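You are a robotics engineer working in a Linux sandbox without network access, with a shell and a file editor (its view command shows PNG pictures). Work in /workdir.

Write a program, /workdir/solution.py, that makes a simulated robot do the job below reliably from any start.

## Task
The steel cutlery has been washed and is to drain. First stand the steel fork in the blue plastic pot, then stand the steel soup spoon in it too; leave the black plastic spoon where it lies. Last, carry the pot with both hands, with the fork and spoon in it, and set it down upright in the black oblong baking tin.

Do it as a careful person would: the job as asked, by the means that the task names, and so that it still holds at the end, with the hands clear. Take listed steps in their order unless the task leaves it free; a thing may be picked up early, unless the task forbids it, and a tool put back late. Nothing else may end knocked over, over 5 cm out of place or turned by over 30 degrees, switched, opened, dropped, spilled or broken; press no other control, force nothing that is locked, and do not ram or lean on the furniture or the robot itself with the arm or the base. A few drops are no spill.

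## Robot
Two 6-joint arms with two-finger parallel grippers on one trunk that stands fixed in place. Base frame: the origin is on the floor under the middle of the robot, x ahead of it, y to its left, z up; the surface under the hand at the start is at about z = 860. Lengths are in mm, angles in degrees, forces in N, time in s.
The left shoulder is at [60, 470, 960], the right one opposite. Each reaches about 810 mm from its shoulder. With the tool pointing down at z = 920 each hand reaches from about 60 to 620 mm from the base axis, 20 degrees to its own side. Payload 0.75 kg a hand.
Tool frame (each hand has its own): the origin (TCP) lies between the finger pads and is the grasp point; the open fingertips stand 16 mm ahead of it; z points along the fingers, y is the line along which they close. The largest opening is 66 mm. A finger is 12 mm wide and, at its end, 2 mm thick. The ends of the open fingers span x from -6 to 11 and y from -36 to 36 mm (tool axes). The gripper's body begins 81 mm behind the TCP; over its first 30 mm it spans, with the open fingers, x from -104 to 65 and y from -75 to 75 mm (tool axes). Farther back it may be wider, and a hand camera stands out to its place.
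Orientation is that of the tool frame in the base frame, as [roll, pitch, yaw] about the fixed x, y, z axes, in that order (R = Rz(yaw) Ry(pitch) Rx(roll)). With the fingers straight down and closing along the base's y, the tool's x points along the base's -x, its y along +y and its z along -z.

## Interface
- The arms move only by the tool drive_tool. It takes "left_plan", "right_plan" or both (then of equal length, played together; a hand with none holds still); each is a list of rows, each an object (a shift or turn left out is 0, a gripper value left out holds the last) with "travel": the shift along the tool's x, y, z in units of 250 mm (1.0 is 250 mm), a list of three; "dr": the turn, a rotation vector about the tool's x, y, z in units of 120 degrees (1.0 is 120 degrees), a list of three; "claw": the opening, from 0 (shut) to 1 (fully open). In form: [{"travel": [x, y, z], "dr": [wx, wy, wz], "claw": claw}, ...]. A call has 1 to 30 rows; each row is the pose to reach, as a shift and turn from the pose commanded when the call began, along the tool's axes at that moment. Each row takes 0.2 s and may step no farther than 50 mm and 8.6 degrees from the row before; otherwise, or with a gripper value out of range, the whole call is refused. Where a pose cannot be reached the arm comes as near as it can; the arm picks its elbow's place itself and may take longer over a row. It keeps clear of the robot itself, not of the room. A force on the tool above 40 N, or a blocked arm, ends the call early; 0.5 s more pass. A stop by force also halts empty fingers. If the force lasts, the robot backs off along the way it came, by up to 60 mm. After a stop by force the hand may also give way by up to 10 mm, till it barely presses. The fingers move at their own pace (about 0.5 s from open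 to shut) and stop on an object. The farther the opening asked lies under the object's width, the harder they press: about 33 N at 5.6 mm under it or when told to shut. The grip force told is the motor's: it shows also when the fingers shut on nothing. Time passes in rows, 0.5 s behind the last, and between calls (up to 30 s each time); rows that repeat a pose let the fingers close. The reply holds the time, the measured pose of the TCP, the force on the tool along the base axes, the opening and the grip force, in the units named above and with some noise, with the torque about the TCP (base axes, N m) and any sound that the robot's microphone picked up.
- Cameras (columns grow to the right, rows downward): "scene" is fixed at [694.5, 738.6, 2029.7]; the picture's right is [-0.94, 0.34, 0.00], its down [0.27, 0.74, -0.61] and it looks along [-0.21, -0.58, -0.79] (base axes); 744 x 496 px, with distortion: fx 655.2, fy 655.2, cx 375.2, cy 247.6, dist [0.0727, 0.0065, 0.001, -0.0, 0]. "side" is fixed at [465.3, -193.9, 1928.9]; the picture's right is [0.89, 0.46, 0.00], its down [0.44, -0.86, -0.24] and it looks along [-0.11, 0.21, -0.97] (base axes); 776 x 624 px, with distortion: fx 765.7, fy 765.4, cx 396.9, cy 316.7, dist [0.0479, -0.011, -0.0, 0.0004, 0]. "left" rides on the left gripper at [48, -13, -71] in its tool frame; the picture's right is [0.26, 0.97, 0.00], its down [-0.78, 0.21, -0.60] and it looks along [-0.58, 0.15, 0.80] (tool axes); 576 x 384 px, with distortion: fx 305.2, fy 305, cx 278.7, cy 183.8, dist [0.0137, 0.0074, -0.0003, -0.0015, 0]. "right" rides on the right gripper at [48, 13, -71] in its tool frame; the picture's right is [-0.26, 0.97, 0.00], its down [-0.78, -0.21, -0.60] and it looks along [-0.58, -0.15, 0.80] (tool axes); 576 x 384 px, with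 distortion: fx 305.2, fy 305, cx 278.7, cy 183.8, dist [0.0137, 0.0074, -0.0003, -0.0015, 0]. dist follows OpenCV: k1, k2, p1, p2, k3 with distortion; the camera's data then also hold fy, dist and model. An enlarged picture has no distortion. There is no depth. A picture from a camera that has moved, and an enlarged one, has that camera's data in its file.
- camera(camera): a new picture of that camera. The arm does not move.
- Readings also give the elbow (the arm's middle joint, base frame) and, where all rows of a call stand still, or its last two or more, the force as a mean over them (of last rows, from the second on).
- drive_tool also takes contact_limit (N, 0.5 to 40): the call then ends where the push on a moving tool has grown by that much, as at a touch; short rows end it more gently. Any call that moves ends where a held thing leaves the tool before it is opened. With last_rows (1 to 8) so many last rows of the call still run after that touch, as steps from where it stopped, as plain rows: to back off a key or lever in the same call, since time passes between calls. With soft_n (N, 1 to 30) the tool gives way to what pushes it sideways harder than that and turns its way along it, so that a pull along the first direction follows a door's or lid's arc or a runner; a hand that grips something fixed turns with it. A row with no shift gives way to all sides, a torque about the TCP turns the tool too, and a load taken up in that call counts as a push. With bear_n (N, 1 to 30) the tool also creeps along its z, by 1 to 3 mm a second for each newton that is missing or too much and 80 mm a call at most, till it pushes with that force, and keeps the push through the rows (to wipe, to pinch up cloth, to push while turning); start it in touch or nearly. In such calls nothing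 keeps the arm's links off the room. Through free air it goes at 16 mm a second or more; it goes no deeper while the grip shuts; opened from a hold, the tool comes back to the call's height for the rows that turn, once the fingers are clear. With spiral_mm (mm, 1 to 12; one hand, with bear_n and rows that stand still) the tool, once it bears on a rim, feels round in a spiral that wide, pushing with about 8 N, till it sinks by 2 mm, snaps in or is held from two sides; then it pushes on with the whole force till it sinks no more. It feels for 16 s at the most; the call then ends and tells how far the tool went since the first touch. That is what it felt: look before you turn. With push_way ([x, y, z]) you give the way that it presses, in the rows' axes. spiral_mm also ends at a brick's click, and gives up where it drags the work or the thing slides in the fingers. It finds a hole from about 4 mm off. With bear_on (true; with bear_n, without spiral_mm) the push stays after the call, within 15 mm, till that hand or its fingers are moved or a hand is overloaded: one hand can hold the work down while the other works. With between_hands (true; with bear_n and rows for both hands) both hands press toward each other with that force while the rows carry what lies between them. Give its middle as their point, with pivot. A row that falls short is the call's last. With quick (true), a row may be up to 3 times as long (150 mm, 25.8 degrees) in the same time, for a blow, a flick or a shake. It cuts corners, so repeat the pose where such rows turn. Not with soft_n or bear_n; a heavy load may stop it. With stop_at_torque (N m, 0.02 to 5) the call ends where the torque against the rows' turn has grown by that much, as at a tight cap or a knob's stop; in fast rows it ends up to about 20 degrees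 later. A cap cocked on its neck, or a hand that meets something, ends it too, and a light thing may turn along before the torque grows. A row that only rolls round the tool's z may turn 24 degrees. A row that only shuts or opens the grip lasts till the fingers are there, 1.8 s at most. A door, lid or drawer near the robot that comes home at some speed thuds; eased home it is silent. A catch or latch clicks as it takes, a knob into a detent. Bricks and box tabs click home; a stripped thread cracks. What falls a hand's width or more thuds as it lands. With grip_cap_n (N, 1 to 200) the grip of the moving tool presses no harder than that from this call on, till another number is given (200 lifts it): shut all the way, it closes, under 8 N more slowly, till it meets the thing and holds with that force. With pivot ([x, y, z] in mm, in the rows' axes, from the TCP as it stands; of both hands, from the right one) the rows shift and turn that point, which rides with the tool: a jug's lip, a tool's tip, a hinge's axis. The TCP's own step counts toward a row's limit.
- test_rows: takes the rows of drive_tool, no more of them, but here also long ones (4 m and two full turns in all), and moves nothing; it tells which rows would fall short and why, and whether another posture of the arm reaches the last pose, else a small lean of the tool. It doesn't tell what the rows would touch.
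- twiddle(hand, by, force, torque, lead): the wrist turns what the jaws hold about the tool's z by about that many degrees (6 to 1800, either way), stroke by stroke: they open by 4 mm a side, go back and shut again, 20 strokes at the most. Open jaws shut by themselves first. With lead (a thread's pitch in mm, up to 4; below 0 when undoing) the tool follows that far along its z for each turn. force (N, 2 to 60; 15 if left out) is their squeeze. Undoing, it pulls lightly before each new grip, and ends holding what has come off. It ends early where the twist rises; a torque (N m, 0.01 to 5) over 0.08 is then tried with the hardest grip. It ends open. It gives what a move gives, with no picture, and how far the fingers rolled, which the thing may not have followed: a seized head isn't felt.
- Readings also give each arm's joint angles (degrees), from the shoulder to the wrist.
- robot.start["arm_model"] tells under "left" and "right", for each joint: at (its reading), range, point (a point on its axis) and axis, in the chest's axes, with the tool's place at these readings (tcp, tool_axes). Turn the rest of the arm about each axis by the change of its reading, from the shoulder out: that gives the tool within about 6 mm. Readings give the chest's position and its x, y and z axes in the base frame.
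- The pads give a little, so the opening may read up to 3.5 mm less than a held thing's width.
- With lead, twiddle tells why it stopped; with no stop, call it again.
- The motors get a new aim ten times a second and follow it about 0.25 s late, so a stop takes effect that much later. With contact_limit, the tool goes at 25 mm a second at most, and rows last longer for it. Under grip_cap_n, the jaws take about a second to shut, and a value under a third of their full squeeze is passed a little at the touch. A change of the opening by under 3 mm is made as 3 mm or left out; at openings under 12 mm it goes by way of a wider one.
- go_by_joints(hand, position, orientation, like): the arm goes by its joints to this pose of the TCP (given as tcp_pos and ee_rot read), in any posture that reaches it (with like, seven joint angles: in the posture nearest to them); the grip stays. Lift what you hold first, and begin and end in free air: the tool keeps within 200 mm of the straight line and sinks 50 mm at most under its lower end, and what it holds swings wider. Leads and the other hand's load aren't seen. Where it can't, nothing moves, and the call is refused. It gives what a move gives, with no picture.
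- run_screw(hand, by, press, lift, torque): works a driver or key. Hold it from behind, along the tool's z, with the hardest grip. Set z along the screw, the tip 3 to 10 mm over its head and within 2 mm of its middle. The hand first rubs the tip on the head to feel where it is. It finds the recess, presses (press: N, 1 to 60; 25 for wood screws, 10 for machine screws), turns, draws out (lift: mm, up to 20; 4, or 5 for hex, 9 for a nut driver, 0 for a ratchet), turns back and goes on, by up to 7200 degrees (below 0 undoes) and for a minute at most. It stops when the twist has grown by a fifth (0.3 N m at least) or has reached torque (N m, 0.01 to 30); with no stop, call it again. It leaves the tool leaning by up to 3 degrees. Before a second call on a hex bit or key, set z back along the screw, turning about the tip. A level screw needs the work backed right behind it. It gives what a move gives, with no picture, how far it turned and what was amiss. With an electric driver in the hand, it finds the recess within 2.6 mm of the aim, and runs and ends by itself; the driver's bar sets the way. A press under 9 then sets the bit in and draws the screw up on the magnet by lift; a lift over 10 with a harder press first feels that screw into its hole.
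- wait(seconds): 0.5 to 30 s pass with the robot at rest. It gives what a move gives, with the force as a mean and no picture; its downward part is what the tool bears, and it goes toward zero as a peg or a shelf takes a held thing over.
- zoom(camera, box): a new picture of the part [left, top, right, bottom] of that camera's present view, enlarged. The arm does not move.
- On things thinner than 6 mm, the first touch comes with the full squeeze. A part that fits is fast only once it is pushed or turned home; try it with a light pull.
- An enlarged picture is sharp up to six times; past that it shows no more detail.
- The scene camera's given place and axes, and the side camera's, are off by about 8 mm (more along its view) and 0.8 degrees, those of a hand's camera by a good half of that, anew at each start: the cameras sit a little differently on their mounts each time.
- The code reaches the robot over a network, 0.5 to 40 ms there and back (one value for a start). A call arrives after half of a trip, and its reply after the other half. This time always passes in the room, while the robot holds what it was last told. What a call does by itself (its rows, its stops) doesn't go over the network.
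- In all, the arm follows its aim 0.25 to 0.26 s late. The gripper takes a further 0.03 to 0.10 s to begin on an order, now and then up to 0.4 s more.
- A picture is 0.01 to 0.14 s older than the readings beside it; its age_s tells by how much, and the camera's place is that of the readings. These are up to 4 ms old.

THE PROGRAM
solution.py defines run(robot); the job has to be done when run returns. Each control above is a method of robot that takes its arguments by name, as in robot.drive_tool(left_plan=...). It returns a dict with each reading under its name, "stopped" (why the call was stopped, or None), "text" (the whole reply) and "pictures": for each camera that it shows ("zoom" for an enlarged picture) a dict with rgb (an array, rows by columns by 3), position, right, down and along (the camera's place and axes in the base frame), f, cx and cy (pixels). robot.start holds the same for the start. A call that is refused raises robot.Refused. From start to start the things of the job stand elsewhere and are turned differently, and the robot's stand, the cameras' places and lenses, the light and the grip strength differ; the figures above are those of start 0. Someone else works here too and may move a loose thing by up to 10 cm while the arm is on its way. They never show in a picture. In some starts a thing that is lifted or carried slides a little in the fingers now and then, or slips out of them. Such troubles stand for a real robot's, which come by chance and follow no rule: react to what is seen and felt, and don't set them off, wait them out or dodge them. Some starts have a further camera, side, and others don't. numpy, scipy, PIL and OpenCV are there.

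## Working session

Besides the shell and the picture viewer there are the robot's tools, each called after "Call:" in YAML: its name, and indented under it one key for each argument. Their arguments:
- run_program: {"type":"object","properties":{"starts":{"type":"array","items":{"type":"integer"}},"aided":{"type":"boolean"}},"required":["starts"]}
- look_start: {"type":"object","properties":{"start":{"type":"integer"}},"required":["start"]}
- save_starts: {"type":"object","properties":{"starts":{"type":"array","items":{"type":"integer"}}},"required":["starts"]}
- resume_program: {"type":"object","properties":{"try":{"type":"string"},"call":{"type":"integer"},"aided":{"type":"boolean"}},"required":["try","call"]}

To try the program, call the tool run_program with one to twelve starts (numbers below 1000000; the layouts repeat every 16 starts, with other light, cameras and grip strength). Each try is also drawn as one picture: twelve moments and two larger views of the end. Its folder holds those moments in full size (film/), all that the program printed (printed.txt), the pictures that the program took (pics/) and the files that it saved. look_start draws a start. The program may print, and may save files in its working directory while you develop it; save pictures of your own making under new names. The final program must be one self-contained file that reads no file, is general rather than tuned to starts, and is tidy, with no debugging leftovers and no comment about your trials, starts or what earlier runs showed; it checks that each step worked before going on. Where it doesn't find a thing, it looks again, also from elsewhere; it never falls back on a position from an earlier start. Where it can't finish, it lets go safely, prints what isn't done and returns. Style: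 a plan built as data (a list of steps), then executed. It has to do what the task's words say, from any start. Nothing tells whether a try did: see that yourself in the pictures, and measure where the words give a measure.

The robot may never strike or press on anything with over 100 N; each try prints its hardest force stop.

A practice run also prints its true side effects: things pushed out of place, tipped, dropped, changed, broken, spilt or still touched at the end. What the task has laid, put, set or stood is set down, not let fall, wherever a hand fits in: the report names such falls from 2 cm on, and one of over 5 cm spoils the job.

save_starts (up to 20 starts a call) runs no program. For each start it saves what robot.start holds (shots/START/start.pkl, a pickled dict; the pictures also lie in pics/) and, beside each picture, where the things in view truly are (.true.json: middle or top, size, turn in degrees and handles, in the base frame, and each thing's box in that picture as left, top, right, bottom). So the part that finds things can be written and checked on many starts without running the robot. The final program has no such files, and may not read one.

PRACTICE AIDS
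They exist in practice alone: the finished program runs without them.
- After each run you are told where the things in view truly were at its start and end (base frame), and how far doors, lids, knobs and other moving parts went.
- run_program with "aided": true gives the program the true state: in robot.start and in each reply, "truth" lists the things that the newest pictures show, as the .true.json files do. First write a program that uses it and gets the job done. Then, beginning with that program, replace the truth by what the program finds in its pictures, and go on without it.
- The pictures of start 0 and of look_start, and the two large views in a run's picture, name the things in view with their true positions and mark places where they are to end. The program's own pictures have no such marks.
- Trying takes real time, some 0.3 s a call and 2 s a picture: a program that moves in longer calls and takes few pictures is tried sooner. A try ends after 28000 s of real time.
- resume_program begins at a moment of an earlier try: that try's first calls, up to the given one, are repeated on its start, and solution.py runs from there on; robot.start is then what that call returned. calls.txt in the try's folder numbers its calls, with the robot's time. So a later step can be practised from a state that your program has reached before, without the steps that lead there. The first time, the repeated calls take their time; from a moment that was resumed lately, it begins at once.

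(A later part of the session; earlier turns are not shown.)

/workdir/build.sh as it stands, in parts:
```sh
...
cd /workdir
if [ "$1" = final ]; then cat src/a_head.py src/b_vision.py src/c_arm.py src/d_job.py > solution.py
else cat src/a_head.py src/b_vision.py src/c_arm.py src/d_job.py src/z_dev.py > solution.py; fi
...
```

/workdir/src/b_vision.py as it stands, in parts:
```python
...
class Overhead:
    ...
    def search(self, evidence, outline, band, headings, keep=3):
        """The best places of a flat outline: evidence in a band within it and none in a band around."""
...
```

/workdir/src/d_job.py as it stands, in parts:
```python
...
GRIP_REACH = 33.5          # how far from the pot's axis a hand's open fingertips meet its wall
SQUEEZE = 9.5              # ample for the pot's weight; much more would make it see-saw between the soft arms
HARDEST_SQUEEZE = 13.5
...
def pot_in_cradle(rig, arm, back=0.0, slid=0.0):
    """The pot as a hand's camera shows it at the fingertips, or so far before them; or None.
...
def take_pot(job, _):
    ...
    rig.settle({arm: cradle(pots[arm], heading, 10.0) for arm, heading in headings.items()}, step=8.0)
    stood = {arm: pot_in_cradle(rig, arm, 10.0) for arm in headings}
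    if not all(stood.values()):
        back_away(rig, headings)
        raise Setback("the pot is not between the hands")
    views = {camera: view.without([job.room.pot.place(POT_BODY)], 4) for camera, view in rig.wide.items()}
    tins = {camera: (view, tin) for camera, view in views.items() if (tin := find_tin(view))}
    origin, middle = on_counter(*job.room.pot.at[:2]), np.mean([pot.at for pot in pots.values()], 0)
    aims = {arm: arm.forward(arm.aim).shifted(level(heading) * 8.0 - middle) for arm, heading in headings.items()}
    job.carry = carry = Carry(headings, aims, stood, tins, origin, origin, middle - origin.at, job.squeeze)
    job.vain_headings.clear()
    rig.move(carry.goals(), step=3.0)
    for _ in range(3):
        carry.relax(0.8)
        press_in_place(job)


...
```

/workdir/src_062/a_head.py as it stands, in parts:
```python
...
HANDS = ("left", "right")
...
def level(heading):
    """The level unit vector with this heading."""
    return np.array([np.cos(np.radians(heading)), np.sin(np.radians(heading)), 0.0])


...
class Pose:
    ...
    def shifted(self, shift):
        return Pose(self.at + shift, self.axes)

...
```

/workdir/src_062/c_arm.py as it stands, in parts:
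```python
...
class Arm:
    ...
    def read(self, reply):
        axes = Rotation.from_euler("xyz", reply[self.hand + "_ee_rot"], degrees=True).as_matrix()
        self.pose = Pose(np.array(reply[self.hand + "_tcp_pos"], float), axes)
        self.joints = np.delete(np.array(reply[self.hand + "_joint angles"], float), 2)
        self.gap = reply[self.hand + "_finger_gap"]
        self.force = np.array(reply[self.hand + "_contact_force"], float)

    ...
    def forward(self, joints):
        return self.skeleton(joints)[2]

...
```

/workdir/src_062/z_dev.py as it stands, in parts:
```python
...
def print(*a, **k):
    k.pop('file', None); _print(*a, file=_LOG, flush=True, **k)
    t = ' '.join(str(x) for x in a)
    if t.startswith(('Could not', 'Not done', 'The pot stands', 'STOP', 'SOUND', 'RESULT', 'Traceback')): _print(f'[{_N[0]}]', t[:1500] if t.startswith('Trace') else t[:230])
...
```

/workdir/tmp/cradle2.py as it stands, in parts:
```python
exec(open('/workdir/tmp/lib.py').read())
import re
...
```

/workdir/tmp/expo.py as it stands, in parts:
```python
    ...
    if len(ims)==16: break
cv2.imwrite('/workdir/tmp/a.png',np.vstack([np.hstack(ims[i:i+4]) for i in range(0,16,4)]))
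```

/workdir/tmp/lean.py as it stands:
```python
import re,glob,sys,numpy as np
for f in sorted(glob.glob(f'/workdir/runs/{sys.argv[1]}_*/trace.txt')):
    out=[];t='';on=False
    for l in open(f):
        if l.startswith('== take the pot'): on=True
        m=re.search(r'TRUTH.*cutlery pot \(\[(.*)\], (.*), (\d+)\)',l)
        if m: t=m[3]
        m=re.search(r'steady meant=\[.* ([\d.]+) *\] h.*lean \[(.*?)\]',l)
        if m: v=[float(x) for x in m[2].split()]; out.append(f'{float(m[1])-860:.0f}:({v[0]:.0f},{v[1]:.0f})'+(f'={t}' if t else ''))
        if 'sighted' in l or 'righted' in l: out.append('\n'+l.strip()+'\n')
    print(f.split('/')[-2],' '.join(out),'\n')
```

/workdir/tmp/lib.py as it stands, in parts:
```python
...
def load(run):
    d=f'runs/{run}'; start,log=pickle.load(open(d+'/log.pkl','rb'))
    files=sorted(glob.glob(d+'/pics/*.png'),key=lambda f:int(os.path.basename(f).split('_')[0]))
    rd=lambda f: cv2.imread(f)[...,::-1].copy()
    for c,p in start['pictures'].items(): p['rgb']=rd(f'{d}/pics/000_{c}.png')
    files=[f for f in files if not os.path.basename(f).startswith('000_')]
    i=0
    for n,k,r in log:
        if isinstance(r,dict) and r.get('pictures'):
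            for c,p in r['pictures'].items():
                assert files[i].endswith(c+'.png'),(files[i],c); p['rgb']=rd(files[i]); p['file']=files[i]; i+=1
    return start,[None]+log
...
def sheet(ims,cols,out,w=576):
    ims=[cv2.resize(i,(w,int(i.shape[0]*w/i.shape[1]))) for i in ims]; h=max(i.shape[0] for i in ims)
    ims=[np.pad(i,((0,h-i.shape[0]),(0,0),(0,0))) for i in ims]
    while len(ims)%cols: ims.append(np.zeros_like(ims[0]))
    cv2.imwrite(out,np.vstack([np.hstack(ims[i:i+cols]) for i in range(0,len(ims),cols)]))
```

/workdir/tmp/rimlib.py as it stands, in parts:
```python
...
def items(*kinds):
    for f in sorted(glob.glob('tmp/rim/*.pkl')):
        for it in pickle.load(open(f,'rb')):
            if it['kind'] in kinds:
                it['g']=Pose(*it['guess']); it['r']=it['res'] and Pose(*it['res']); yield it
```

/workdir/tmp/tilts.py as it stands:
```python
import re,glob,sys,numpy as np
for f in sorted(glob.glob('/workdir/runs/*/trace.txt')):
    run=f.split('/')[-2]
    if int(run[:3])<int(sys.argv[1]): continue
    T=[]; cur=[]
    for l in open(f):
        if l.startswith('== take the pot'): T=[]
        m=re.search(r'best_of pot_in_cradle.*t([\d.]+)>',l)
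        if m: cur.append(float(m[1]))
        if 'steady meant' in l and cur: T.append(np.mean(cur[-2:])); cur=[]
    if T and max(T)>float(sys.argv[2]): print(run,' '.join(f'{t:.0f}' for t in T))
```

```bash
cd /workdir && for s in 149 172 174 175; do echo "--- $s"; grep -E "survey  \[\]|best_of home_in|Could not" runs/063_start$s/trace.txt | head -9 | cut -c1-230; done; python3 tmp/lean.py 063 | grep -v "^$" | cut -c1-330
cat > tmp/a.py <<'E'
exec(open('/workdir/tmp/lib.py').read())
ims=[]
for s,ns in ((149,(17,33)),(172,(14,)),(174,(14,)),(175,(20,))):
    start,log=load(f'063_start{s}')
    for n in ns:
        m=max(k for k in range(1,n) if log[k][0]=='camera' and log[k][1]['camera'] in HANDS)
        for k in (m,n):
            im=cv2.imread(list(log[k][2]['pictures'].values())[0]['file']); cv2.putText(im,f'{s}:{k}',(5,25),0,.8,(255,0,0),2); ims.append(im)
sheet(ims,4,'tmp/a.png',460)
E
python3 tmp/a.py
```

```text
--- 149
   [7] survey  [] -> {pot: <[266.1 127.  860. ] h0 t0.0>, tin: <[575.4  17.4 860. ] h94 t0.0>, fork: <[275.  241.1 865. ] h-13 t0.0>}
   [13] best_of home_in 1.00/0.82 1.00/0.73 1.00/0.17 1.00/0.82 1.00/0.65 1.00/0.18 1.00/0.67 1.00/0.71 1.00/0.29 [] -> <[272.4 256.3 866. ] h-13 t1.8>
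   [17] best_of home_in 1.00/0.66 1.00/0.66 1.00/0.15 1.00/0.55 1.00/0.55 1.00/0.14 1.00/0.66 1.00/0.66 1.00/0.15 [] -> None
Could not pick up the fork: the fork is no longer under the hand.
   [23] survey  [] -> {pot: <[260.8 133.8 860. ] h-0 t0.1>, tin: <[570.7  23.5 860. ] h94 t0.0>, fork: <[269.3 248.1 865. ] h-13 t0.0>}
   [29] best_of home_in 1.00/0.92 1.00/0.92 1.00/0.14 1.00/0.92 1.00/0.92 1.00/0.16 1.00/0.77 1.00/0.79 1.00/0.29 [] -> <[272.  256.4 866.3] h-13 t1.3>
   [33] best_of home_in 1.00/0.61 1.00/0.63 1.00/0.15 1.00/0.52 1.00/0.52 1.00/0.15 1.00/0.62 1.00/0.63 1.00/0.15 [] -> None
Could not pick up the fork: the fork is no longer under the hand.
   [39] survey  [] -> {pot: <[266.1 127.  860. ] h0 t0.0>, tin: <[575.4  17.4 860. ] h94 t0.0>, fork: <[274.9 241.1 865. ] h-13 t0.0>}
--- 172
   [7] survey  [] -> {pot: <[394.6 170.8 859.9] h-0 t0.0>, tin: <[648.  200.4 860. ] h98 t0.0>, fork: <[306.8 319.6 865. ] h-90 t0.0>}
   [14] best_of home_in 1.00/0.14 0.81/0.14 1.00/0.00 1.00/0.07 0.83/0.16 1.00/0.09 1.00/0.00 0.85/0.10 1.00/0.00 [] -> None
Could not pick up the fork: the fork is no longer under the hand.
   [20] survey  [] -> {pot: <[379.2 180.  860. ] h0 t0.0>, tin: <[632.5 204.3 860. ] h98 t0.0>, fork: <[244.5 401.2 865. ] h-91 t0.0>}
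   [26] best_of home_in 1.00/0.97 1.00/0.97 1.00/0.32 1.00/0.97 1.00/0.88 1.00/0.33 1.00/0.97 1.00/0.67 1.00/0.33 [] -> <[244.4 400.6 871.1] h-90 t1.2>
   [30] best_of home_in 0.90/0.97 0.83/0.23 0.93/0.35 0.89/0.97 0.80/0.23 0.90/0.30 0.90/0.97 0.82/0.24 0.96/0.34 [] -> <[244.4 401.3 869.4] h-90 t0.2>
   [84] survey  [] -> {pot: <[379.4 180.  860. ] h0 t0.0>, tin: <[632.5 204.3 860. ] h98 t0.0>}
   [87] survey  [] -> {pot: <[379.4 180.  860. ] h0 t0.0>, tin: <[632.5 204.3 860. ] h98 t0.0>, spoon: <[303.6  26.2 865. ] h-112 t0.0>}
   [93] best_of home_in 1.00/1.00 1.00/1.00 1.00/0.40 1.00/1.00 0.90/0.37 1.00/0.41 1.00/1.00 0.89/0.38 1.00/0.40 [] -> <[307.8  26.5 867. ] h-111 t0.3>
--- 174
   [8] survey  [] -> {pot: <[375.5  45.4 859.8] h0 t0.0>, tin: <[597.   63.3 860. ] h106 t0.0>, fork: <[356.3 206.6 865. ] h-153 t0.0>}
   [14] best_of home_in 0.85/0.06 0.70/0.08 1.00/0.05 1.00/0.10 0.78/0.06 1.00/0.10 0.94/0.06 0.75/0.08 1.00/0.05 [] -> None
Could not pick up the fork: the fork is no longer under the hand.
   [21] survey  [] -> {pot: <[363.7  56.4 859.9] h0 t0.1>, tin: <[584.8  71.2 860. ] h104 t0.0>, fork: <[419.9 183.2 865. ] h-156 t0.0>}
   [28] best_of home_in 0.88/0.96 0.88/0.96 0.91/0.34 0.88/0.96 0.88/0.96 0.83/0.38 0.94/0.94 0.95/0.94 1.00/0.44 [] -> <[416.7 167.8 867.3] h-154 t2.8>
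   [32] best_of home_in 0.94/0.94 0.89/0.23 1.00/0.31 0.94/0.93 0.88/0.24 1.00/0.31 0.95/0.94 0.92/0.19 1.00/0.33 [] -> <[418.5 170.7 867.7] h-154 t2.9>
   [96] survey  [] -> {pot: <[364.4  56.3 859.9] h0 t0.1>, tin: <[584.9  71.2 860. ] h104 t0.0>}
   [99] survey  [] -> {pot: <[364.4  56.3 859.9] h0 t0.1>, tin: <[584.9  71.2 860. ] h104 t0.0>, spoon: <[ 273.2 -198.6  865. ] h67 t0.0>}
   [105] best_of home_in 1.00/0.95 1.00/0.41 1.00/0.95 1.00/0.95 1.00/0.41 1.00/0.95 1.00/0.95 1.00/0.45 1.00/0.95 [] -> <[ 279.5 -184.   868.4] h67 t3.8>
--- 175
   [9] survey  [] -> {pot: <[388.8 -64.6 859.9] h-0 t0.0>, tin: <[613.5 -92.5 860. ] h85 t0.0>, fork: <[382.6 197.3 865. ] h-170 t0.0>}
   [15] best_of home_in 1.00/0.69 1.00/0.30 1.00/0.68 1.00/0.74 1.00/0.31 1.00/0.75 1.00/0.35 1.00/0.21 1.00/0.69 [] -> <[406.  206.7 847.5] h-175 t6.4>
   [20] best_of home_in 0.99/0.32 0.95/0.23 0.94/0.36 0.96/0.34 0.94/0.23 0.93/0.40 1.00/0.32 1.00/0.26 0.95/0.30 [] -> None
Could not pick up the fork: the fork is no longer under the hand.
   [27] survey  [] -> {pot: <[394.1 -53.6 859.9] h-0 t0.1>, tin: <[617.4 -85.7 860. ] h85 t0.0>, fork: <[488.7 218.6 865. ] h-169 t0.0>}
   [34] best_of home_in 1.00/0.97 1.00/0.29 1.00/0.97 1.00/0.97 1.00/0.32 1.00/0.97 1.00/0.94 0.95/0.33 1.00/0.94 [] -> <[481.4 224.5 865.6] h-174 t0.4>
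   [38] best_of home_in 0.87/0.97 0.82/0.34 0.87/0.97 0.86/0.97 0.81/0.36 0.86/0.97 0.88/0.97 0.83/0.37 0.88/0.97 [] -> <[480.6 219.2 863.5] h-174 t0.9>
   [94] survey  [] -> {pot: <[394.3 -53.7 859.9] h-0 t0.1>, tin: <[617.5 -85.7 860. ] h85 t0.0>}
   [97] survey  [] -> {pot: <[394.3 -53.7 859.9] h-0 t0.1>, tin: <[617.4 -85.8 860. ] h85 t0.0>, spoon: <[230.4 -52.1 865. ] h77 t0.0>}
063_start141 7:(-5,-4) 16:(-6,-2) 28:(-9,-1) 43:(-9,-0) 55:(-9,0) 55:(-9,1) 55:(-8,-2) 55:(-8,-1) 55:(-8,-2) 55:(-8,-2) 55:(-8,-2) 55:(-8,-2) 55:(-9,-4) 
[213] sighted miss [-5.  9.  0.] local [ 8.8 41.4 55. ]
 48:(-10,-5) 40:(-7,4) 30:(-7,3) 20:(-7,5) 16:(-9,2) 12:(-9,2) 8:(-9,1) 4:(-9,1) 0:(-9,1) -4:(0,-1) -8:(1,-1) 
063_start149 7:(-0,-1) 16:(-0,-2) 28:(-0,-2) 43:(-0,-1) 55:(-0,-1) 55:(-0,2) 55:(-0,1) 55:(-0,1) 55:(-0,0) 55:(-0,1) 55:(0,0) 55:(0,1) 55:(-0,0) 55:(-0,-0) 55:(-0,-1) 55:(-0,-1) 55:(-0,-1) 
[265] sighted miss [8. 1. 0.] local [ 0.5 10.  55. ]
 48:(-0,-1) 40:(-0,0) 30:(-0,0) 20:(-0,0) 16:(-0,1) 12:(-0,1) 8:(-0,1) 4:(-0,0) 0:(-0,0) -4:(-0,-0) -8:(-0,-0) 
063_start161 7:(0,-2) 16:(-0,0) 28:(-0,1) 43:(-0,2) 55:(-0,2) 55:(-1,3) 55:(-1,3) 55:(-1,2) 55:(-0,2) 55:(-0,2) 55:(-1,3) 55:(-0,3) 55:(-0,3) 
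[220] sighted miss [-2.5  0.5  0. ] local [-19.5  56.4  55. ]
 48:(-1,5) 40:(-1,2) 30:(0,-2) 20:(0,-2) 16:(0,-1) 12:(0,-0) 8:(0,-0) 4:(0,-1) 0:(0,-0) -4:(0,1) 
063_start162 7:(-10,1) 16:(-11,-0) 28:(-12,1) 43:(-12,1) 55:(-12,1) 48:(-13,-1) 55:(-13,-1) 55:(-14,2) 55:(-15,2) 55:(-15,-1) 55:(-16,-1) 55:(-16,-2) 55:(-17,0) 
[209] sighted miss [11. -1.  0.] local [-50.5  -1.1  55. ]
 48:(-17,0) 40:(-18,-0) 30:(-17,-0) 20:(-17,-0) 16:(-17,-2) 12:(-17,-0) 8:(-16,1) 4:(-16,1) 0:(-15,1) -4:(-0,0) 
063_start170 7:(-0,-3) 16:(-0,-4) 28:(-0,-4) 43:(-0,-2) 55:(0,-1) 55:(1,8) 55:(1,5) 55:(0,1) 55:(-0,-2) 55:(-0,-3) 55:(-0,-4) 55:(-0,-4) 
[214] sighted miss [-1.5 -0.5  0. ] local [-41.5  55.5  55. ]
 48:(0,1) 40:(0,1) 30:(0,2) 20:(0,2) 16:(0,2) 12:(0,0) 8:(0,2) 4:(0,1) 0:(-0,-0) 
063_start171 7:(-0,-0) 16:(0,-3) 28:(1,-3) 43:(0,-2) 55:(-1,1) 55:(-2,6) 55:(-1,4) 55:(-0,3) 55:(-0,2) 55:(-0,2) 55:(-0,2) 55:(-0,2) 55:(-1,2) 55:(-1,1) 55:(-0,3) 55:(0,5) 
[218] sighted miss [-3.  -1.5  0. ] local [-42.4  57.1  55. ]
 48:(0,5) 40:(0,4) 30:(-0,2) 20:(-1,1) 16:(-1,0) 12:(-1,1) 8:(-0,1) 4:(-0,1) 0:(-0,2) 
063_start172 7:(-3,0) 16:(-3,0) 28:(-3,0) 43:(-3,0) 55:(-3,0) 55:(-3,0) 55:(-3,-0) 55:(-3,1) 55:(-3,1) 55:(-3,1) 55:(-3,0) 55:(-3,1) 55:(-3,1) 
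[258] sighted miss [4. 0. 0.] local [-82.5  50.   55. ]
 48:(-3,-1) 40:(-4,3) 30:(-4,3) 20:(-3,2) 16:(-3,-0) 12:(-3,-2) 8:(-3,-1) 4:(-3,-1) 0:(-3,-1) -4:(0,1) 
063_start173 7:(0,-0) 16:(0,-0) 28:(0,-0) 43:(1,-3) 55:(1,-3) 55:(0,-2) 55:(1,-2) 55:(1,-3) 55:(1,-2) 55:(1,-3) 55:(0,-3) 55:(0,-3) 55:(0,-3) 
[222] sighted miss [-1.  2.  0.] local [ 1.9 37.1 55. ]
 48:(-0,-3) 40:(0,-2) 30:(1,1) 20:(2,4) 16:(2,2) 12:(2,3) 8:(2,1) 4:(1,1) 0:(1,0) -4:(1,-1) 
063_start174 7:(0,-0) 16:(0,1) 28:(0,0) 43:(0,-0) 55:(0,1) 55:(-0,1) 55:(-0,1) 55:(-0,-0) 55:(-0,0) 55:(-0,0) 55:(-0,-1) 55:(-1,-2) 
[245] sighted miss [-9.  2.  0.] local [ 4.2 44.2 55. ]
 48:(-1,-2) 40:(0,3) 30:(-0,3) 20:(-0,2) 16:(-0,2) 12:(-1,-0) 8:(-1,-1) 4:(-1,-0) 0:(-1,-0) 
063_start175 7:(-1,-2) 16:(-0,-2) 28:(-1,-2) 43:(-1,0) 55:(-1,0) 55:(-1,-1) 55:(-1,-1) 55:(-1,-1) 55:(-1,-1) 55:(-0,-1) 55:(-0,-1) 55:(-0,-1) 
[235] sighted miss [-2. -2.  0.] local [38.8 37.8 55. ]
 48:(-0,-1) 40:(-0,-2) 30:(-0,-2) 20:(-0,-2) 16:(-0,-0) 12:(-0,-1) 8:(-0,-1) 4:(-0,-1) 0:(-1,0) -4:(-1,0) 
063_start176 7:(-4,-3) 16:(-4,-3) 28:(-4,1) 43:(-6,1) 48:(-9,2) 55:(-9,3) 55:(-9,2) 55:(-9,2) 55:(-9,2) 55:(-9,2) 55:(-9,2) 55:(-10,2) 55:(-10,1) 55:(-8,-7) 
[229] sighted miss [3.5 2.5 0. ] local [ 1.9 32.1 55. ]
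 48:(-8,-2) 40:(-6,3) 30:(-5,7) 20:(-6,2) 16:(-6,1) 12:(-6,-2) 8:(-6,-0) 4:(-6,-0) 0:(-1,0) -4:(-1,0) 
063_start300012 7:(1,0) 16:(1,0) 28:(1,-0) 43:(1,0) 55:(1,0) 55:(1,-0) 55:(1,-0) 55:(2,1) 55:(1,-0) 55:(1,0) 55:(1,-0) 55:(2,2) 55:(0,0) 
[209] sighted miss [-3. 11.  0.] local [-70.7  55.5  55. ]
 48:(0,2) 40:(0,1) 30:(0,1) 20:(0,0) 16:(0,-0) 12:(0,0) 8:(0,0) 4:(0,-0) 0:(-0,0) -4:(0,0) 
```

View /workdir/tmp/a.png

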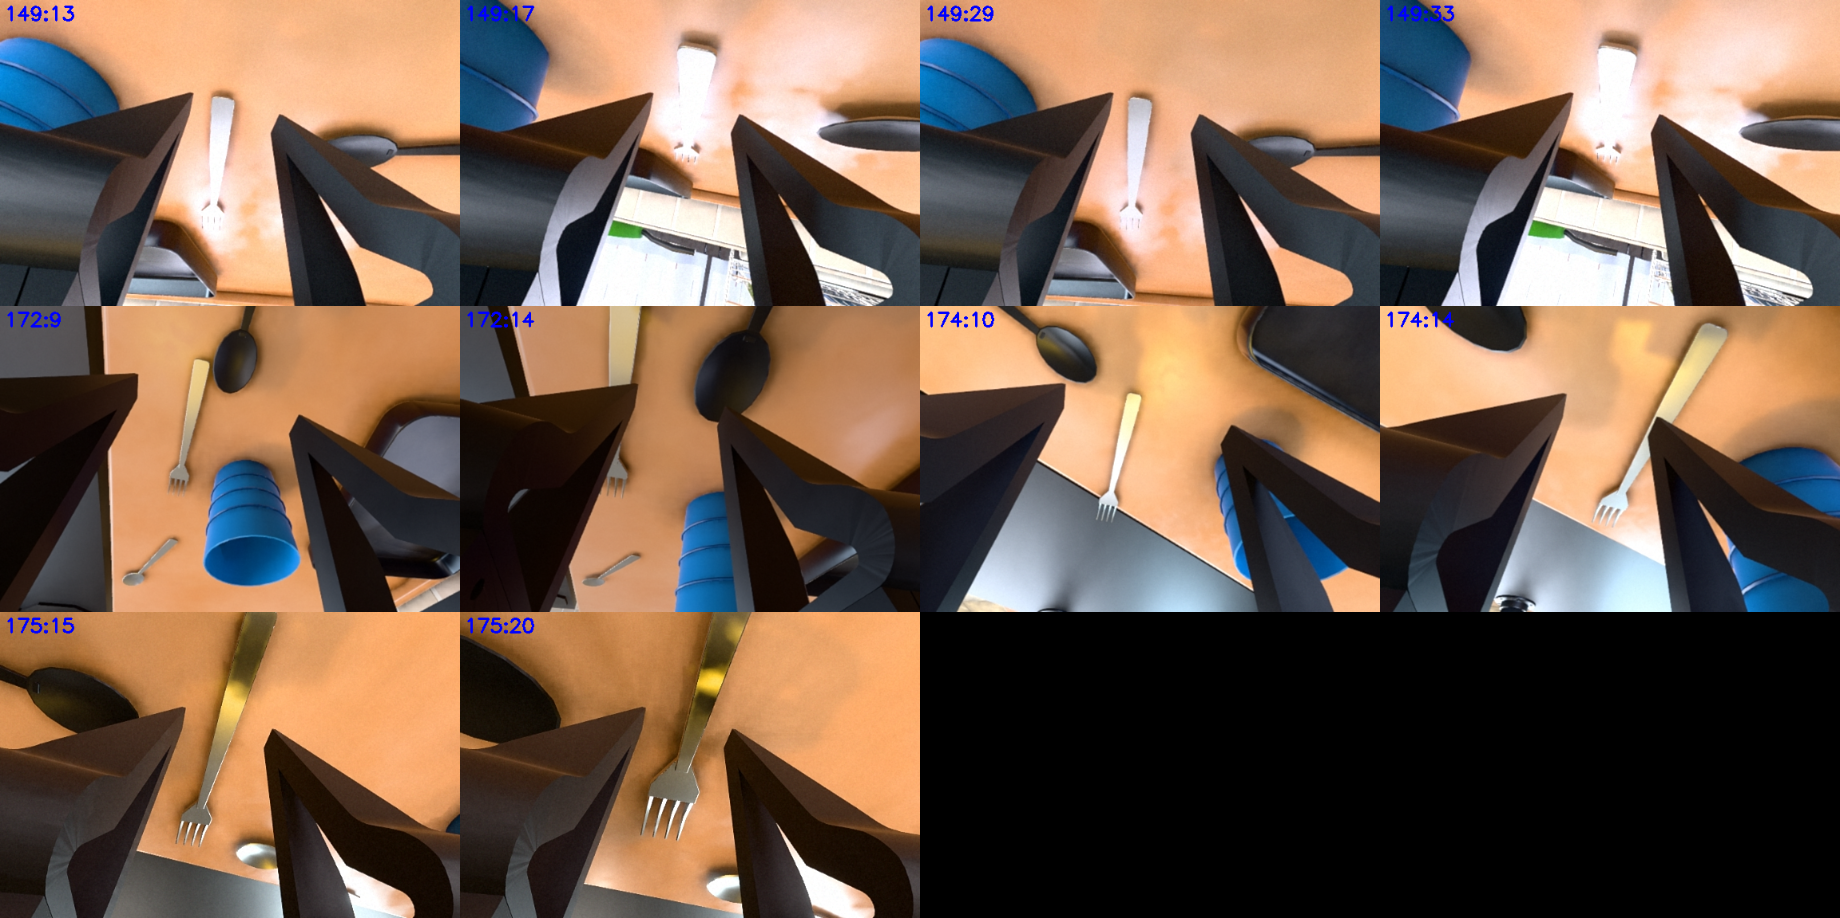

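```bash
cd /workdir && cat > tmp/tilts2.py <<'E'
import re,glob,sys,numpy as np,collections
G=collections.defaultdict(list)
for f in sorted(glob.glob('/workdir/runs/*/trace.txt')):
    run=f.split('/')[-2]
    if not int(sys.argv[1])<=int(run[:3])<=int(sys.argv[2]): continue
    T=[]; cur=[]; H=None; sl=0
    for l in open(f):
        if l.startswith('== take the pot'): T=[]
        m=re.search(r'choose_headings.*left: (-?\d+), right: (-?\d+)',l)
        if m: H=(int(m[1]),int(m[2]))
        m=re.search(r'best_of pot_in_cradle.*t([\d.]+)>',l)
        if m: cur.append(float(m[1]))
        if 'steady meant' in l and cur: T.append(np.mean(cur[-2:])); cur=[]; sl=float(re.search(r'slid ([\d.]+)',l)[1])
    if T: G[H].append((round(np.median(T[4:-4])),sl))
for H in sorted(G): print(H,' '.join(f'{a}'+('s' if b else '') for a,b in sorted(G[H])))
E
python3 tmp/tilts2.py 51 63; grep -A22 "== take the pot in both" runs/063_start162/trace.txt | tail -3 | cut -c1-170; grep -B12 "== lift the pot" runs/063_start162/trace.txt | cut -c1-190
```

```text
(-100, 70) 4
(-90, 70) 3 4 4 4 4 4 4 4 4 5 5 5 5 6 6 7 7
(-90, 80) 3 3
(-80, 70) 1 4 5 5 5 5 6 6 6 6 6 6 7 8 8s 8s 10s 10s 10s 11s 12s
(-80, 80) 3 3 3 4 4 4 4 4 5 6 13s 15s 15s 15s 15s 16s 16s 17s 17s 18s 20s
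(-80, 90) 3 5 5 5 5
(-70, 70) 5 5s
(-70, 80) 2 2 4 5 5 5 5 6 8 8s 10 10s 10s 10s 12s 13 13s 14s 14s 14s
(-70, 90) 4
(-50, 90) 7
   [160] best_of pot_in_cradle 0.43/0.90 0.43/0.91 [] -> <[367.9  56.3 858.1] h80 t1.4>
[161] t=225.6 move<take_pot l n=5 p=[345.5  89.  942.4] d=[-0.   0.6 -0.5] dR=[ 0.3 -0.  -0. ] F=[-7.6, 8.5, 3.6] gap=65.8 g=0.1
[161] t=225.6 move<take_pot r n=5 p=[360.6   5.  946.1] d=[ 1.4 -0.8  0.1] dR=[-0.4 -0.1  0. ] F=[-7.1, -10.6, 3.9] gap=66.0 g=0.1
[158] t=222.1 move<settle<take_pot l n=5 p=[344.1  97.1 942. ] d=[-0.   0.8 -0.9] dR=[ 0.3 -0.1 -0.1] F=[-8.6, 7.7, 3.5] gap=65.8 g=0.2
[158] t=222.1 move<settle<take_pot r n=5 p=[359.6  -2.7 946.4] d=[ 1.8 -0.6  0.4] dR=[-0.3 -0.1 -0.1] F=[-8.2, -9.9, 3.5] gap=66.0 g=0.0
   [159] best_of pot_in_cradle 0.47/0.80 0.47/0.78 [] -> <[357.9  42.3 855.1] h-80 t2.1>
   [160] best_of pot_in_cradle 0.43/0.90 0.43/0.91 [] -> <[367.9  56.3 858.1] h80 t1.4>
[161] t=225.6 move<take_pot l n=5 p=[345.5  89.  942.4] d=[-0.   0.6 -0.5] dR=[ 0.3 -0.  -0. ] F=[-7.6, 8.5, 3.6] gap=65.8 g=0.1
[161] t=225.6 move<take_pot r n=5 p=[360.6   5.  946.1] d=[ 1.4 -0.8  0.1] dR=[-0.4 -0.1  0. ] F=[-7.1, -10.6, 3.9] gap=66.0 g=0.1
[162] t=226.9 move<press_in_place<take_pot l n=4 p=[345.8  87.9 942.5] d=[ 0.8 -1.1 -0.4] dR=[0.2 0.3 0.2] F=[-8.2, 11.3, 4.3] gap=65.8 g=0.5
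[162] t=226.9 move<press_in_place<take_pot r n=4 p=[361.    6.1 946.1] d=[1.2 0.9 0.1] dR=[-0.2  0.1 -0.4] F=[-6.7, -17.2, 3.9] gap=66.0 g=0.1
[163] t=228.2 move<press_in_place<take_pot l n=4 p=[346.   87.8 942.5] d=[ 1.2 -0.4 -0.4] dR=[0.2 0.3 0.2] F=[-6.4, 15.0, 4.1] gap=65.8 g=1.0
[163] t=228.2 move<press_in_place<take_pot r n=4 p=[361.5   6.2 946.1] d=[1.6 0.2 0.1] dR=[-0.2  0.2 -0.5] F=[-7.0, -18.4, 4.4] gap=66.0 g=0.0
[164] t=229.6 move<press_in_place<take_pot l n=4 p=[346.3  87.8 942.5] d=[ 1.6 -0.2 -0.4] dR=[0.1 0.3 0.3] F=[-8.3, 15.9, 3.3] gap=66.0 g=0.6
[164] t=229.6 move<press_in_place<take_pot r n=4 p=[361.7   6.2 946. ] d=[ 1.6 -0.  -0. ] dR=[-0.2  0.2 -0.5] F=[-7.9, -19.7, 3.5] gap=66.0 g=0.0
== lift the pot
```

```bash
cd /workdir && cp -r src src_063 && python3 - <<'E'
p='src/d_job.py'; s=open(p).read()
old='''    aims = {arm: arm.forward(arm.aim).shifted(level(heading) * 8.0 - middle) for arm, heading in headings.items()}
'''
new='''    ahead = level(np.mean(list(headings.values()))) * FORWARD_BIAS - middle
    aims = {arm: arm.forward(arm.aim).shifted(level(heading) * 8.0 + ahead) for arm, heading in headings.items()}
'''
assert old in s
s=s.replace(old,new)
s=s.replace('''SQUEEZE = 9.5 ''','''FORWARD_BIAS = 3.0         # so that the near fingertips touch first; between the far ones alone the pot would swing
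SQUEEZE = 9.5 ''',1)
open(p,'w').write(s)
E
awk 'length>120' src/[a-d]_*.py; ./build.sh; python3 tmp/tilts.py 51 12 | cut -c1-16 | tr '\n' ' '
```

```text
2010 solution.py
051_start103 16  051_start109 10  052_start114 12  052_start115 7 7 052_start118 9 1 052_start119 9 1 053_start125 6 7 053_start130 9 1 053_start135 8 9 054_start135 8 7 054_start139 6 6 055_start146 10  055_start147 7 8 055_start151 8 1 057_start159 5 6 057_start162 12  057_start166 9 1 057_start167 14  061_start300012  062_start146 7 8 062_start162 10  062_start167 9 1 063_start162 10  
```

Call:
run_program:
  starts: [162,141,146,167,176,114,118,151]

```text
start 162: the program ran to its end; ended at 322 s after 276 calls; force stops 0; side effects: none; picture: runs/064_start162/film.png
truly, at the start (base frame, mm): fork middle [279.0, 187.0, 863.0], turned -89.0 degrees; cutlery pot middle [376.0, 50.0, 918.0], turned -90.0 degrees; soup spoon middle [276.0, -53.0, 862.0], turned 15.0 degrees; pie tin middle [610.0, 13.0, 877.0], turned 0.0 degrees; salad spoon middle [346.0, 350.0, 863.0], turned -90.0 degrees; drinking bottle cap middle [600.0, 510.0, 1077.0], turned -90.0 degrees
truly, at the end (base frame, mm): fork middle [576.0, 24.0, 946.0], turned 177.0 degrees; cutlery pot middle [556.0, 15.0, 922.0], turned -94.0 degrees; soup spoon middle [569.0, 28.0, 946.0], turned -133.0 degrees; pie tin middle [610.0, 13.0, 877.0], turned 0.0 degrees; salad spoon middle [346.0, 350.0, 863.0], turned -90.0 degrees
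truly, parts that move: utensil drawer slides from 0 (shut) to 351 (open) mm: 0 at the start, 0 to 0 on the way, 0 at the end
[276] The pot stands in the tin with the fork and the spoon in it.

start 141: the program ran to its end; ended at 364 s after 301 calls; force stops 0; side effects: none; picture: runs/064_start141/film.png
truly, at the start (base frame, mm): fork middle [290.0, 156.0, 863.0], turned 10.0 degrees; cutlery pot middle [353.0, 50.0, 918.0], turned -90.0 degrees; soup spoon middle [291.0, -184.0, 863.0], turned -104.0 degrees; pie tin middle [603.0, 39.0, 877.0], turned 86.0 degrees; salad spoon middle [323.0, 350.0, 863.0], turned -90.0 degrees
truly, at the end (base frame, mm): fork middle [581.0, 45.0, 946.0], turned 157.0 degrees; cutlery pot middle [561.0, 45.0, 922.0], turned -91.0 degrees; soup spoon middle [573.0, 61.0, 946.0], turned -143.0 degrees; pie tin middle [603.0, 39.0, 877.0], turned 86.0 degrees; salad spoon middle [323.0, 350.0, 863.0], turned -90.0 degrees
truly, parts that move: utensil drawer slides from 0 (shut) to 351 (open) mm: 0 at the start, 0 to 0 on the way, 0 at the end; cutlery drawer slides from 0 (shut) to 351 (open) mm: 0 at the start, 0 to 0 on the way, 0 at the end
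[17] Could not pick up the fork: the fork is no longer under the hand.
[34] Could not pick up the fork: the fork is no longer under the hand.
[301] The pot stands in the tin with the fork and the spoon in it.

start 146: the program ran to its end; ended at 326 s after 275 calls; force stops 0; side effects: none; picture: runs/064_start146/film.png
truly, at the start (base frame, mm): fork middle [279.0, 187.0, 863.0], turned -89.0 degrees; cutlery pot middle [376.0, 50.0, 918.0], turned -90.0 degrees; soup spoon middle [276.0, -53.0, 862.0], turned 15.0 degrees; pie tin middle [610.0, 13.0, 877.0], turned 0.0 degrees; salad spoon middle [346.0, 350.0, 863.0], turned -90.0 degrees
truly, at the end (base frame, mm): fork middle [588.0, 22.0, 950.0], turned -175.0 degrees; cutlery pot middle [562.0, 15.0, 922.0], turned -91.0 degrees; soup spoon middle [578.0, 27.0, 945.0], turned -148.0 degrees; pie tin middle [610.0, 13.0, 877.0], turned 0.0 degrees; salad spoon middle [346.0, 350.0, 863.0], turned -90.0 degrees
truly, parts that move: cutlery drawer slides from 0 (shut) to 351 (open) mm: 0 at the start, 0 to 0 on the way, 0 at the end; utensil drawer slides from 0 (shut) to 351 (open) mm: 0 at the start, 0 to 0 on the way, 0 at the end
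[19] Could not pick up the fork: the fork is no longer under the hand.
[275] The pot stands in the tin with the fork and the spoon in it.

start 167: the program ran to its end; ended at 317 s after 268 calls; force stops 0; side effects: none; picture: runs/064_start167/film.png
truly, at the start (base frame, mm): fork middle [281.0, 168.0, 863.0], turned -171.0 degrees; cutlery pot middle [353.0, 50.0, 918.0], turned -90.0 degrees; soup spoon middle [319.0, -172.0, 863.0], turned -15.0 degrees; pie tin middle [596.0, 170.0, 877.0], turned -67.0 degrees; salad spoon middle [323.0, 350.0, 863.0], turned -90.0 degrees
truly, at the end (base frame, mm): fork middle [582.0, 83.0, 945.0], turned 153.0 degrees; cutlery pot middle [564.0, 89.0, 922.0], turned -103.0 degrees; soup spoon middle [581.0, 71.0, 950.0], turned 171.0 degrees; pie tin middle [596.0, 170.0, 877.0], turned -67.0 degrees; salad spoon middle [323.0, 350.0, 863.0], turned -90.0 degrees
truly, parts that move: utensil drawer slides from 0 (shut) to 351 (open) mm: 0 at the start, 0 to 0 on the way, 0 at the end
[268] The pot stands in the tin with the fork and the spoon in it.

start 176: the program ran to its end; ended at 341 s after 275 calls; force stops 0; side effects: none; picture: runs/064_start176/film.png
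truly, at the start (base frame, mm): fork middle [294.0, 180.0, 863.0], turned -90.0 degrees; cutlery pot middle [372.0, 57.0, 918.0], turned -92.0 degrees; soup spoon middle [368.0, -143.0, 863.0], turned -97.0 degrees; pie tin middle [631.0, 47.0, 877.0], turned 99.0 degrees; salad spoon middle [324.0, 350.0, 863.0], turned -90.0 degrees; drinking bottle cap middle [600.0, 510.0, 1077.0], turned -90.0 degrees
truly, at the end (base frame, mm): fork middle [620.0, 48.0, 945.0], turned 169.0 degrees; cutlery pot middle [599.0, 43.0, 922.0], turned -94.0 degrees; soup spoon middle [610.0, 59.0, 946.0], turned -132.0 degrees; pie tin middle [631.0, 47.0, 877.0], turned 99.0 degrees; salad spoon middle [324.0, 350.0, 863.0], turned -90.0 degrees
[275] The pot stands in the tin with the fork and the spoon in it.

start 114: the program ran to its end; ended at 314 s after 273 calls; force stops 0; side effects: none; picture: runs/064_start114/film.png
truly, at the start (base frame, mm): fork middle [279.0, 187.0, 863.0], turned -89.0 degrees; cutlery pot middle [376.0, 50.0, 918.0], turned -90.0 degrees; soup spoon middle [276.0, -53.0, 862.0], turned 15.0 degrees; pie tin middle [610.0, 13.0, 877.0], turned 0.0 degrees; salad spoon middle [346.0, 350.0, 863.0], turned -90.0 degrees; drinking bottle cap middle [600.0, 510.0, 1077.0], turned -90.0 degrees
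truly, at the end (base frame, mm): fork middle [589.0, 18.0, 950.0], turned 180.0 degrees; cutlery pot middle [564.0, 13.0, 922.0], turned -93.0 degrees; soup spoon middle [580.0, 25.0, 945.0], turned -151.0 degrees; pie tin middle [610.0, 13.0, 877.0], turned 0.0 degrees; salad spoon middle [346.0, 350.0, 863.0], turned -90.0 degrees
truly, parts that move: cutlery drawer slides from 0 (shut) to 351 (open) mm: 0 at the start, 0 to 0 on the way, 0 at the end; utensil drawer slides from 0 (shut) to 351 (open) mm: 0 at the start, 0 to 0 on the way, 0 at the end
[14] Could not pick up the fork: the fork is no longer under the hand.
[273] The pot stands in the tin with the fork and the spoon in it.

start 118: the program ran to its end; ended at 308 s after 254 calls; force stops 0; side effects: none; picture: runs/064_start118/film.png
truly, at the start (base frame, mm): fork middle [258.0, 180.0, 863.0], turned 86.0 degrees; cutlery pot middle [387.0, 50.0, 918.0], turned -90.0 degrees; soup spoon middle [361.0, -145.0, 863.0], turned 75.0 degrees; pie tin middle [575.0, -36.0, 877.0], turned 88.0 degrees; salad spoon middle [357.0, 350.0, 863.0], turned -90.0 degrees
truly, at the end (base frame, mm): fork middle [584.0, -5.0, 946.0], turned 164.0 degrees; cutlery pot middle [562.0, -11.0, 922.0], turned -94.0 degrees; soup spoon middle [577.0, 1.0, 946.0], turned -148.0 degrees; pie tin middle [575.0, -36.0, 877.0], turned 88.0 degrees; salad spoon middle [357.0, 350.0, 863.0], turned -90.0 degrees
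truly, parts that move: towel drawer slides from 0 (shut) to 351 (open) mm: 0 at the start, 0 to 0 on the way, 0 at the end
[254] The pot stands in the tin with the fork and the spoon in it.

start 151: the program ran to its end; ended at 338 s after 266 calls; force stops 0; side effects: none; picture: runs/064_start151/film.png
truly, at the start (base frame, mm): fork middle [281.0, 168.0, 863.0], turned -171.0 degrees; cutlery pot middle [353.0, 50.0, 918.0], turned -90.0 degrees; soup spoon middle [319.0, -172.0, 863.0], turned -15.0 degrees; pie tin middle [596.0, 170.0, 877.0], turned -67.0 degrees; salad spoon middle [323.0, 350.0, 863.0], turned -90.0 degrees
truly, at the end (base frame, mm): fork middle [576.0, 105.0, 945.0], turned 154.0 degrees; cutlery pot middle [557.0, 109.0, 922.0], turned -102.0 degrees; soup spoon middle [572.0, 92.0, 948.0], turned 169.0 degrees; pie tin middle [596.0, 170.0, 877.0], turned -67.0 degrees; salad spoon middle [323.0, 350.0, 863.0], turned -90.0 degrees
truly, parts that move: cutlery drawer slides from 0 (shut) to 351 (open) mm: 0 at the start, 0 to 0 on the way, 0 at the end; utensil drawer slides from 0 (shut) to 351 (open) mm: 0 at the start, 0 to 0 on the way, 0 at the end
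[21] Could not pick up the fork: the fork is no longer under the hand.
[266] The pot stands in the tin with the fork and the spoon in it.
```

```bash
cd /workdir && python3 tmp/lean.py 064 | grep -v "^$" | cut -c1-330; python3 tmp/tilts2.py 64 64
```

```text
064_start114 7:(0,1) 16:(0,1) 28:(0,1) 43:(0,1) 55:(0,2) 55:(0,-1) 55:(0,-2) 55:(1,-2) 55:(1,-1) 55:(0,0) 55:(1,0) 55:(1,0) 
[217] sighted miss [-4.  0.  0.] local [-45.  -0.  55.]
 48:(1,-2) 40:(0,-0) 30:(0,-0) 20:(0,2) 16:(0,-1) 12:(0,-1) 8:(0,-1) 4:(0,-1) 0:(0,-1) -4:(-0,-1) 
064_start118 7:(-0,0) 16:(-0,-1) 28:(-0,-1) 43:(-0,-1) 55:(-0,-1) 55:(-0,-0) 55:(0,0) 55:(0,1) 55:(0,1) 55:(-0,1) 55:(-0,0) 55:(-0,0) 
[198] sighted miss [4. 4. 0.] local [24.6 14.1 55. ]
 48:(-1,2) 40:(-0,2) 30:(-1,1) 20:(-1,-2) 16:(-1,-1) 12:(-1,-1) 8:(-1,1) 4:(-1,2) 0:(-1,1) -4:(-1,0) 
064_start141 7:(-0,-1) 16:(-1,-1) 28:(0,-0) 43:(0,-1) 55:(-1,-3) 55:(-1,-2) 55:(-1,-2) 55:(-1,-3) 55:(-1,-3) 55:(-0,-3) 55:(-1,-3) 55:(-2,-2) 55:(-2,-2) 
[245] sighted miss [-7.  8.  0.] local [ 7.7 43.4 55. ]
 48:(-2,-1) 40:(-2,-0) 30:(-2,0) 20:(-2,0) 16:(-3,1) 12:(-2,1) 8:(-2,0) 4:(-2,1) 0:(-2,0) -4:(-2,1) 
064_start146 7:(-6,1) 16:(-7,-1) 28:(-7,-0) 43:(-7,-0) 55:(-8,0) 55:(-8,0) 55:(-9,0) 55:(-8,0) 55:(-9,-0) 55:(-9,-1) 55:(-10,-2) 55:(-10,2) 
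[219] sighted miss [-2.5  3.5  0. ] local [-43.5   3.5  55. ]
 48:(-11,-2) 40:(-10,-1) 30:(-10,2) 20:(-10,1) 16:(-10,-1) 12:(-10,-1) 8:(-10,-1) 4:(-10,-1) 0:(-4,-1) -4:(-0,0) 
064_start151 7:(0,-2) 16:(0,-2) 28:(0,-2) 43:(1,-4) 55:(1,-4) 55:(0,4) 55:(-2,2) 55:(-2,0) 55:(-2,-1) 55:(-2,-2) 55:(-2,-8) 55:(-2,-7) 55:(-3,-6) 
[222] sighted miss [-5.   0.5  0. ] local [-38.6  58.4  55. ]
 48:(-3,1) 40:(-4,4) 30:(-5,4) 20:(-5,5) 16:(-4,5) 12:(-4,5) 8:(-4,4) 4:(-4,4) 0:(-4,3) -4:(-3,2) 
064_start162 7:(-0,1) 16:(0,1) 28:(0,1) 43:(-0,1) 55:(-0,0) 55:(-0,-1) 55:(0,-2) 55:(-0,-1) 55:(-0,-1) 55:(-0,-0) 55:(-0,-0) 55:(-0,-0) 
[220] sighted miss [3.5 1.  0. ] local [-58.   1.  55.]
 48:(-0,-2) 40:(0,-2) 30:(-0,0) 20:(-0,0) 16:(-0,-0) 12:(-0,-0) 8:(-0,-0) 4:(0,-0) 0:(-0,-0) -4:(-0,0) 
064_start167 7:(-1,-3) 16:(-2,-2) 28:(-2,-1) 43:(-3,-2) 55:(-3,-1) 55:(-4,5) 55:(-4,2) 55:(-3,-2) 55:(-3,-3) 55:(-3,-4) 55:(-4,-4) 55:(-4,-4) 55:(-5,-5) 
[213] sighted miss [-5.  1.  0.] local [-58.6  58.2  55. ]
 48:(-4,0) 40:(-5,4) 30:(-5,6) 20:(-5,5) 16:(-5,5) 12:(-5,0) 8:(-5,-0) 4:(-5,-1) 0:(-3,-0) -4:(-0,-1) 
064_start176 7:(0,-0) 16:(1,0) 28:(1,0) 43:(-0,0) 55:(1,-0) 55:(1,0) 55:(1,0) 55:(-0,0) 55:(0,0) 55:(0,0) 55:(-0,0) 55:(-1,0) 55:(-1,0) 
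[219] sighted miss [5. 2. 0.] local [ 1.1 30.7 55. ]
 48:(-0,2) 40:(-1,0) 30:(-0,-0) 20:(-0,0) 16:(-0,0) 12:(-0,-0) 8:(-0,-1) 4:(-0,-1) 0:(-0,0) -4:(-0,0) 
(-80, 70) 2 3
(-80, 80) 2 2 3 11
(-70, 80) 7 8
```

```bash
cd /workdir && ls && cat build.sh && wc -l src/* && awk 'length>120' src/[a-d]_*.py && ls runs | tail -20
```

```text
__pycache__
build.sh
devlib.py
exp1.py
exp2.py
exp3.py
exp4.py
exp5.py
mkexp.sh
mkres.sh
mont.py
pic.py
pics
runs
shots
solution.py
src
src_011
src_012
src_015
src_018
src_023
src_027
src_036
src_043
src_044
src_051
src_052
src_054
src_056
src_057
src_062
src_063
start0
tmp
tr.sh
#!/bin/bash
cd /workdir
if [ "$1" = final ]; then cat src/a_head.py src/b_vision.py src/c_arm.py src/d_job.py > solution.py
else cat src/a_head.py src/b_vision.py src/c_arm.py src/d_job.py src/z_dev.py > solution.py; fi
python3 -m py_compile solution.py && wc -l solution.py
  143 src/a_head.py
  475 src/b_vision.py
  348 src/c_arm.py
  959 src/d_job.py
   85 src/z_dev.py
   20 src/z_inj.py
   27 src/z_inj2.py
 2057 total
063_start141
063_start149
063_start161
063_start162
063_start170
063_start171
063_start172
063_start173
063_start174
063_start175
063_start176
063_start300012
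064_start114
064_start118
064_start141
064_start146
064_start151
064_start162
064_start167
064_start176
```

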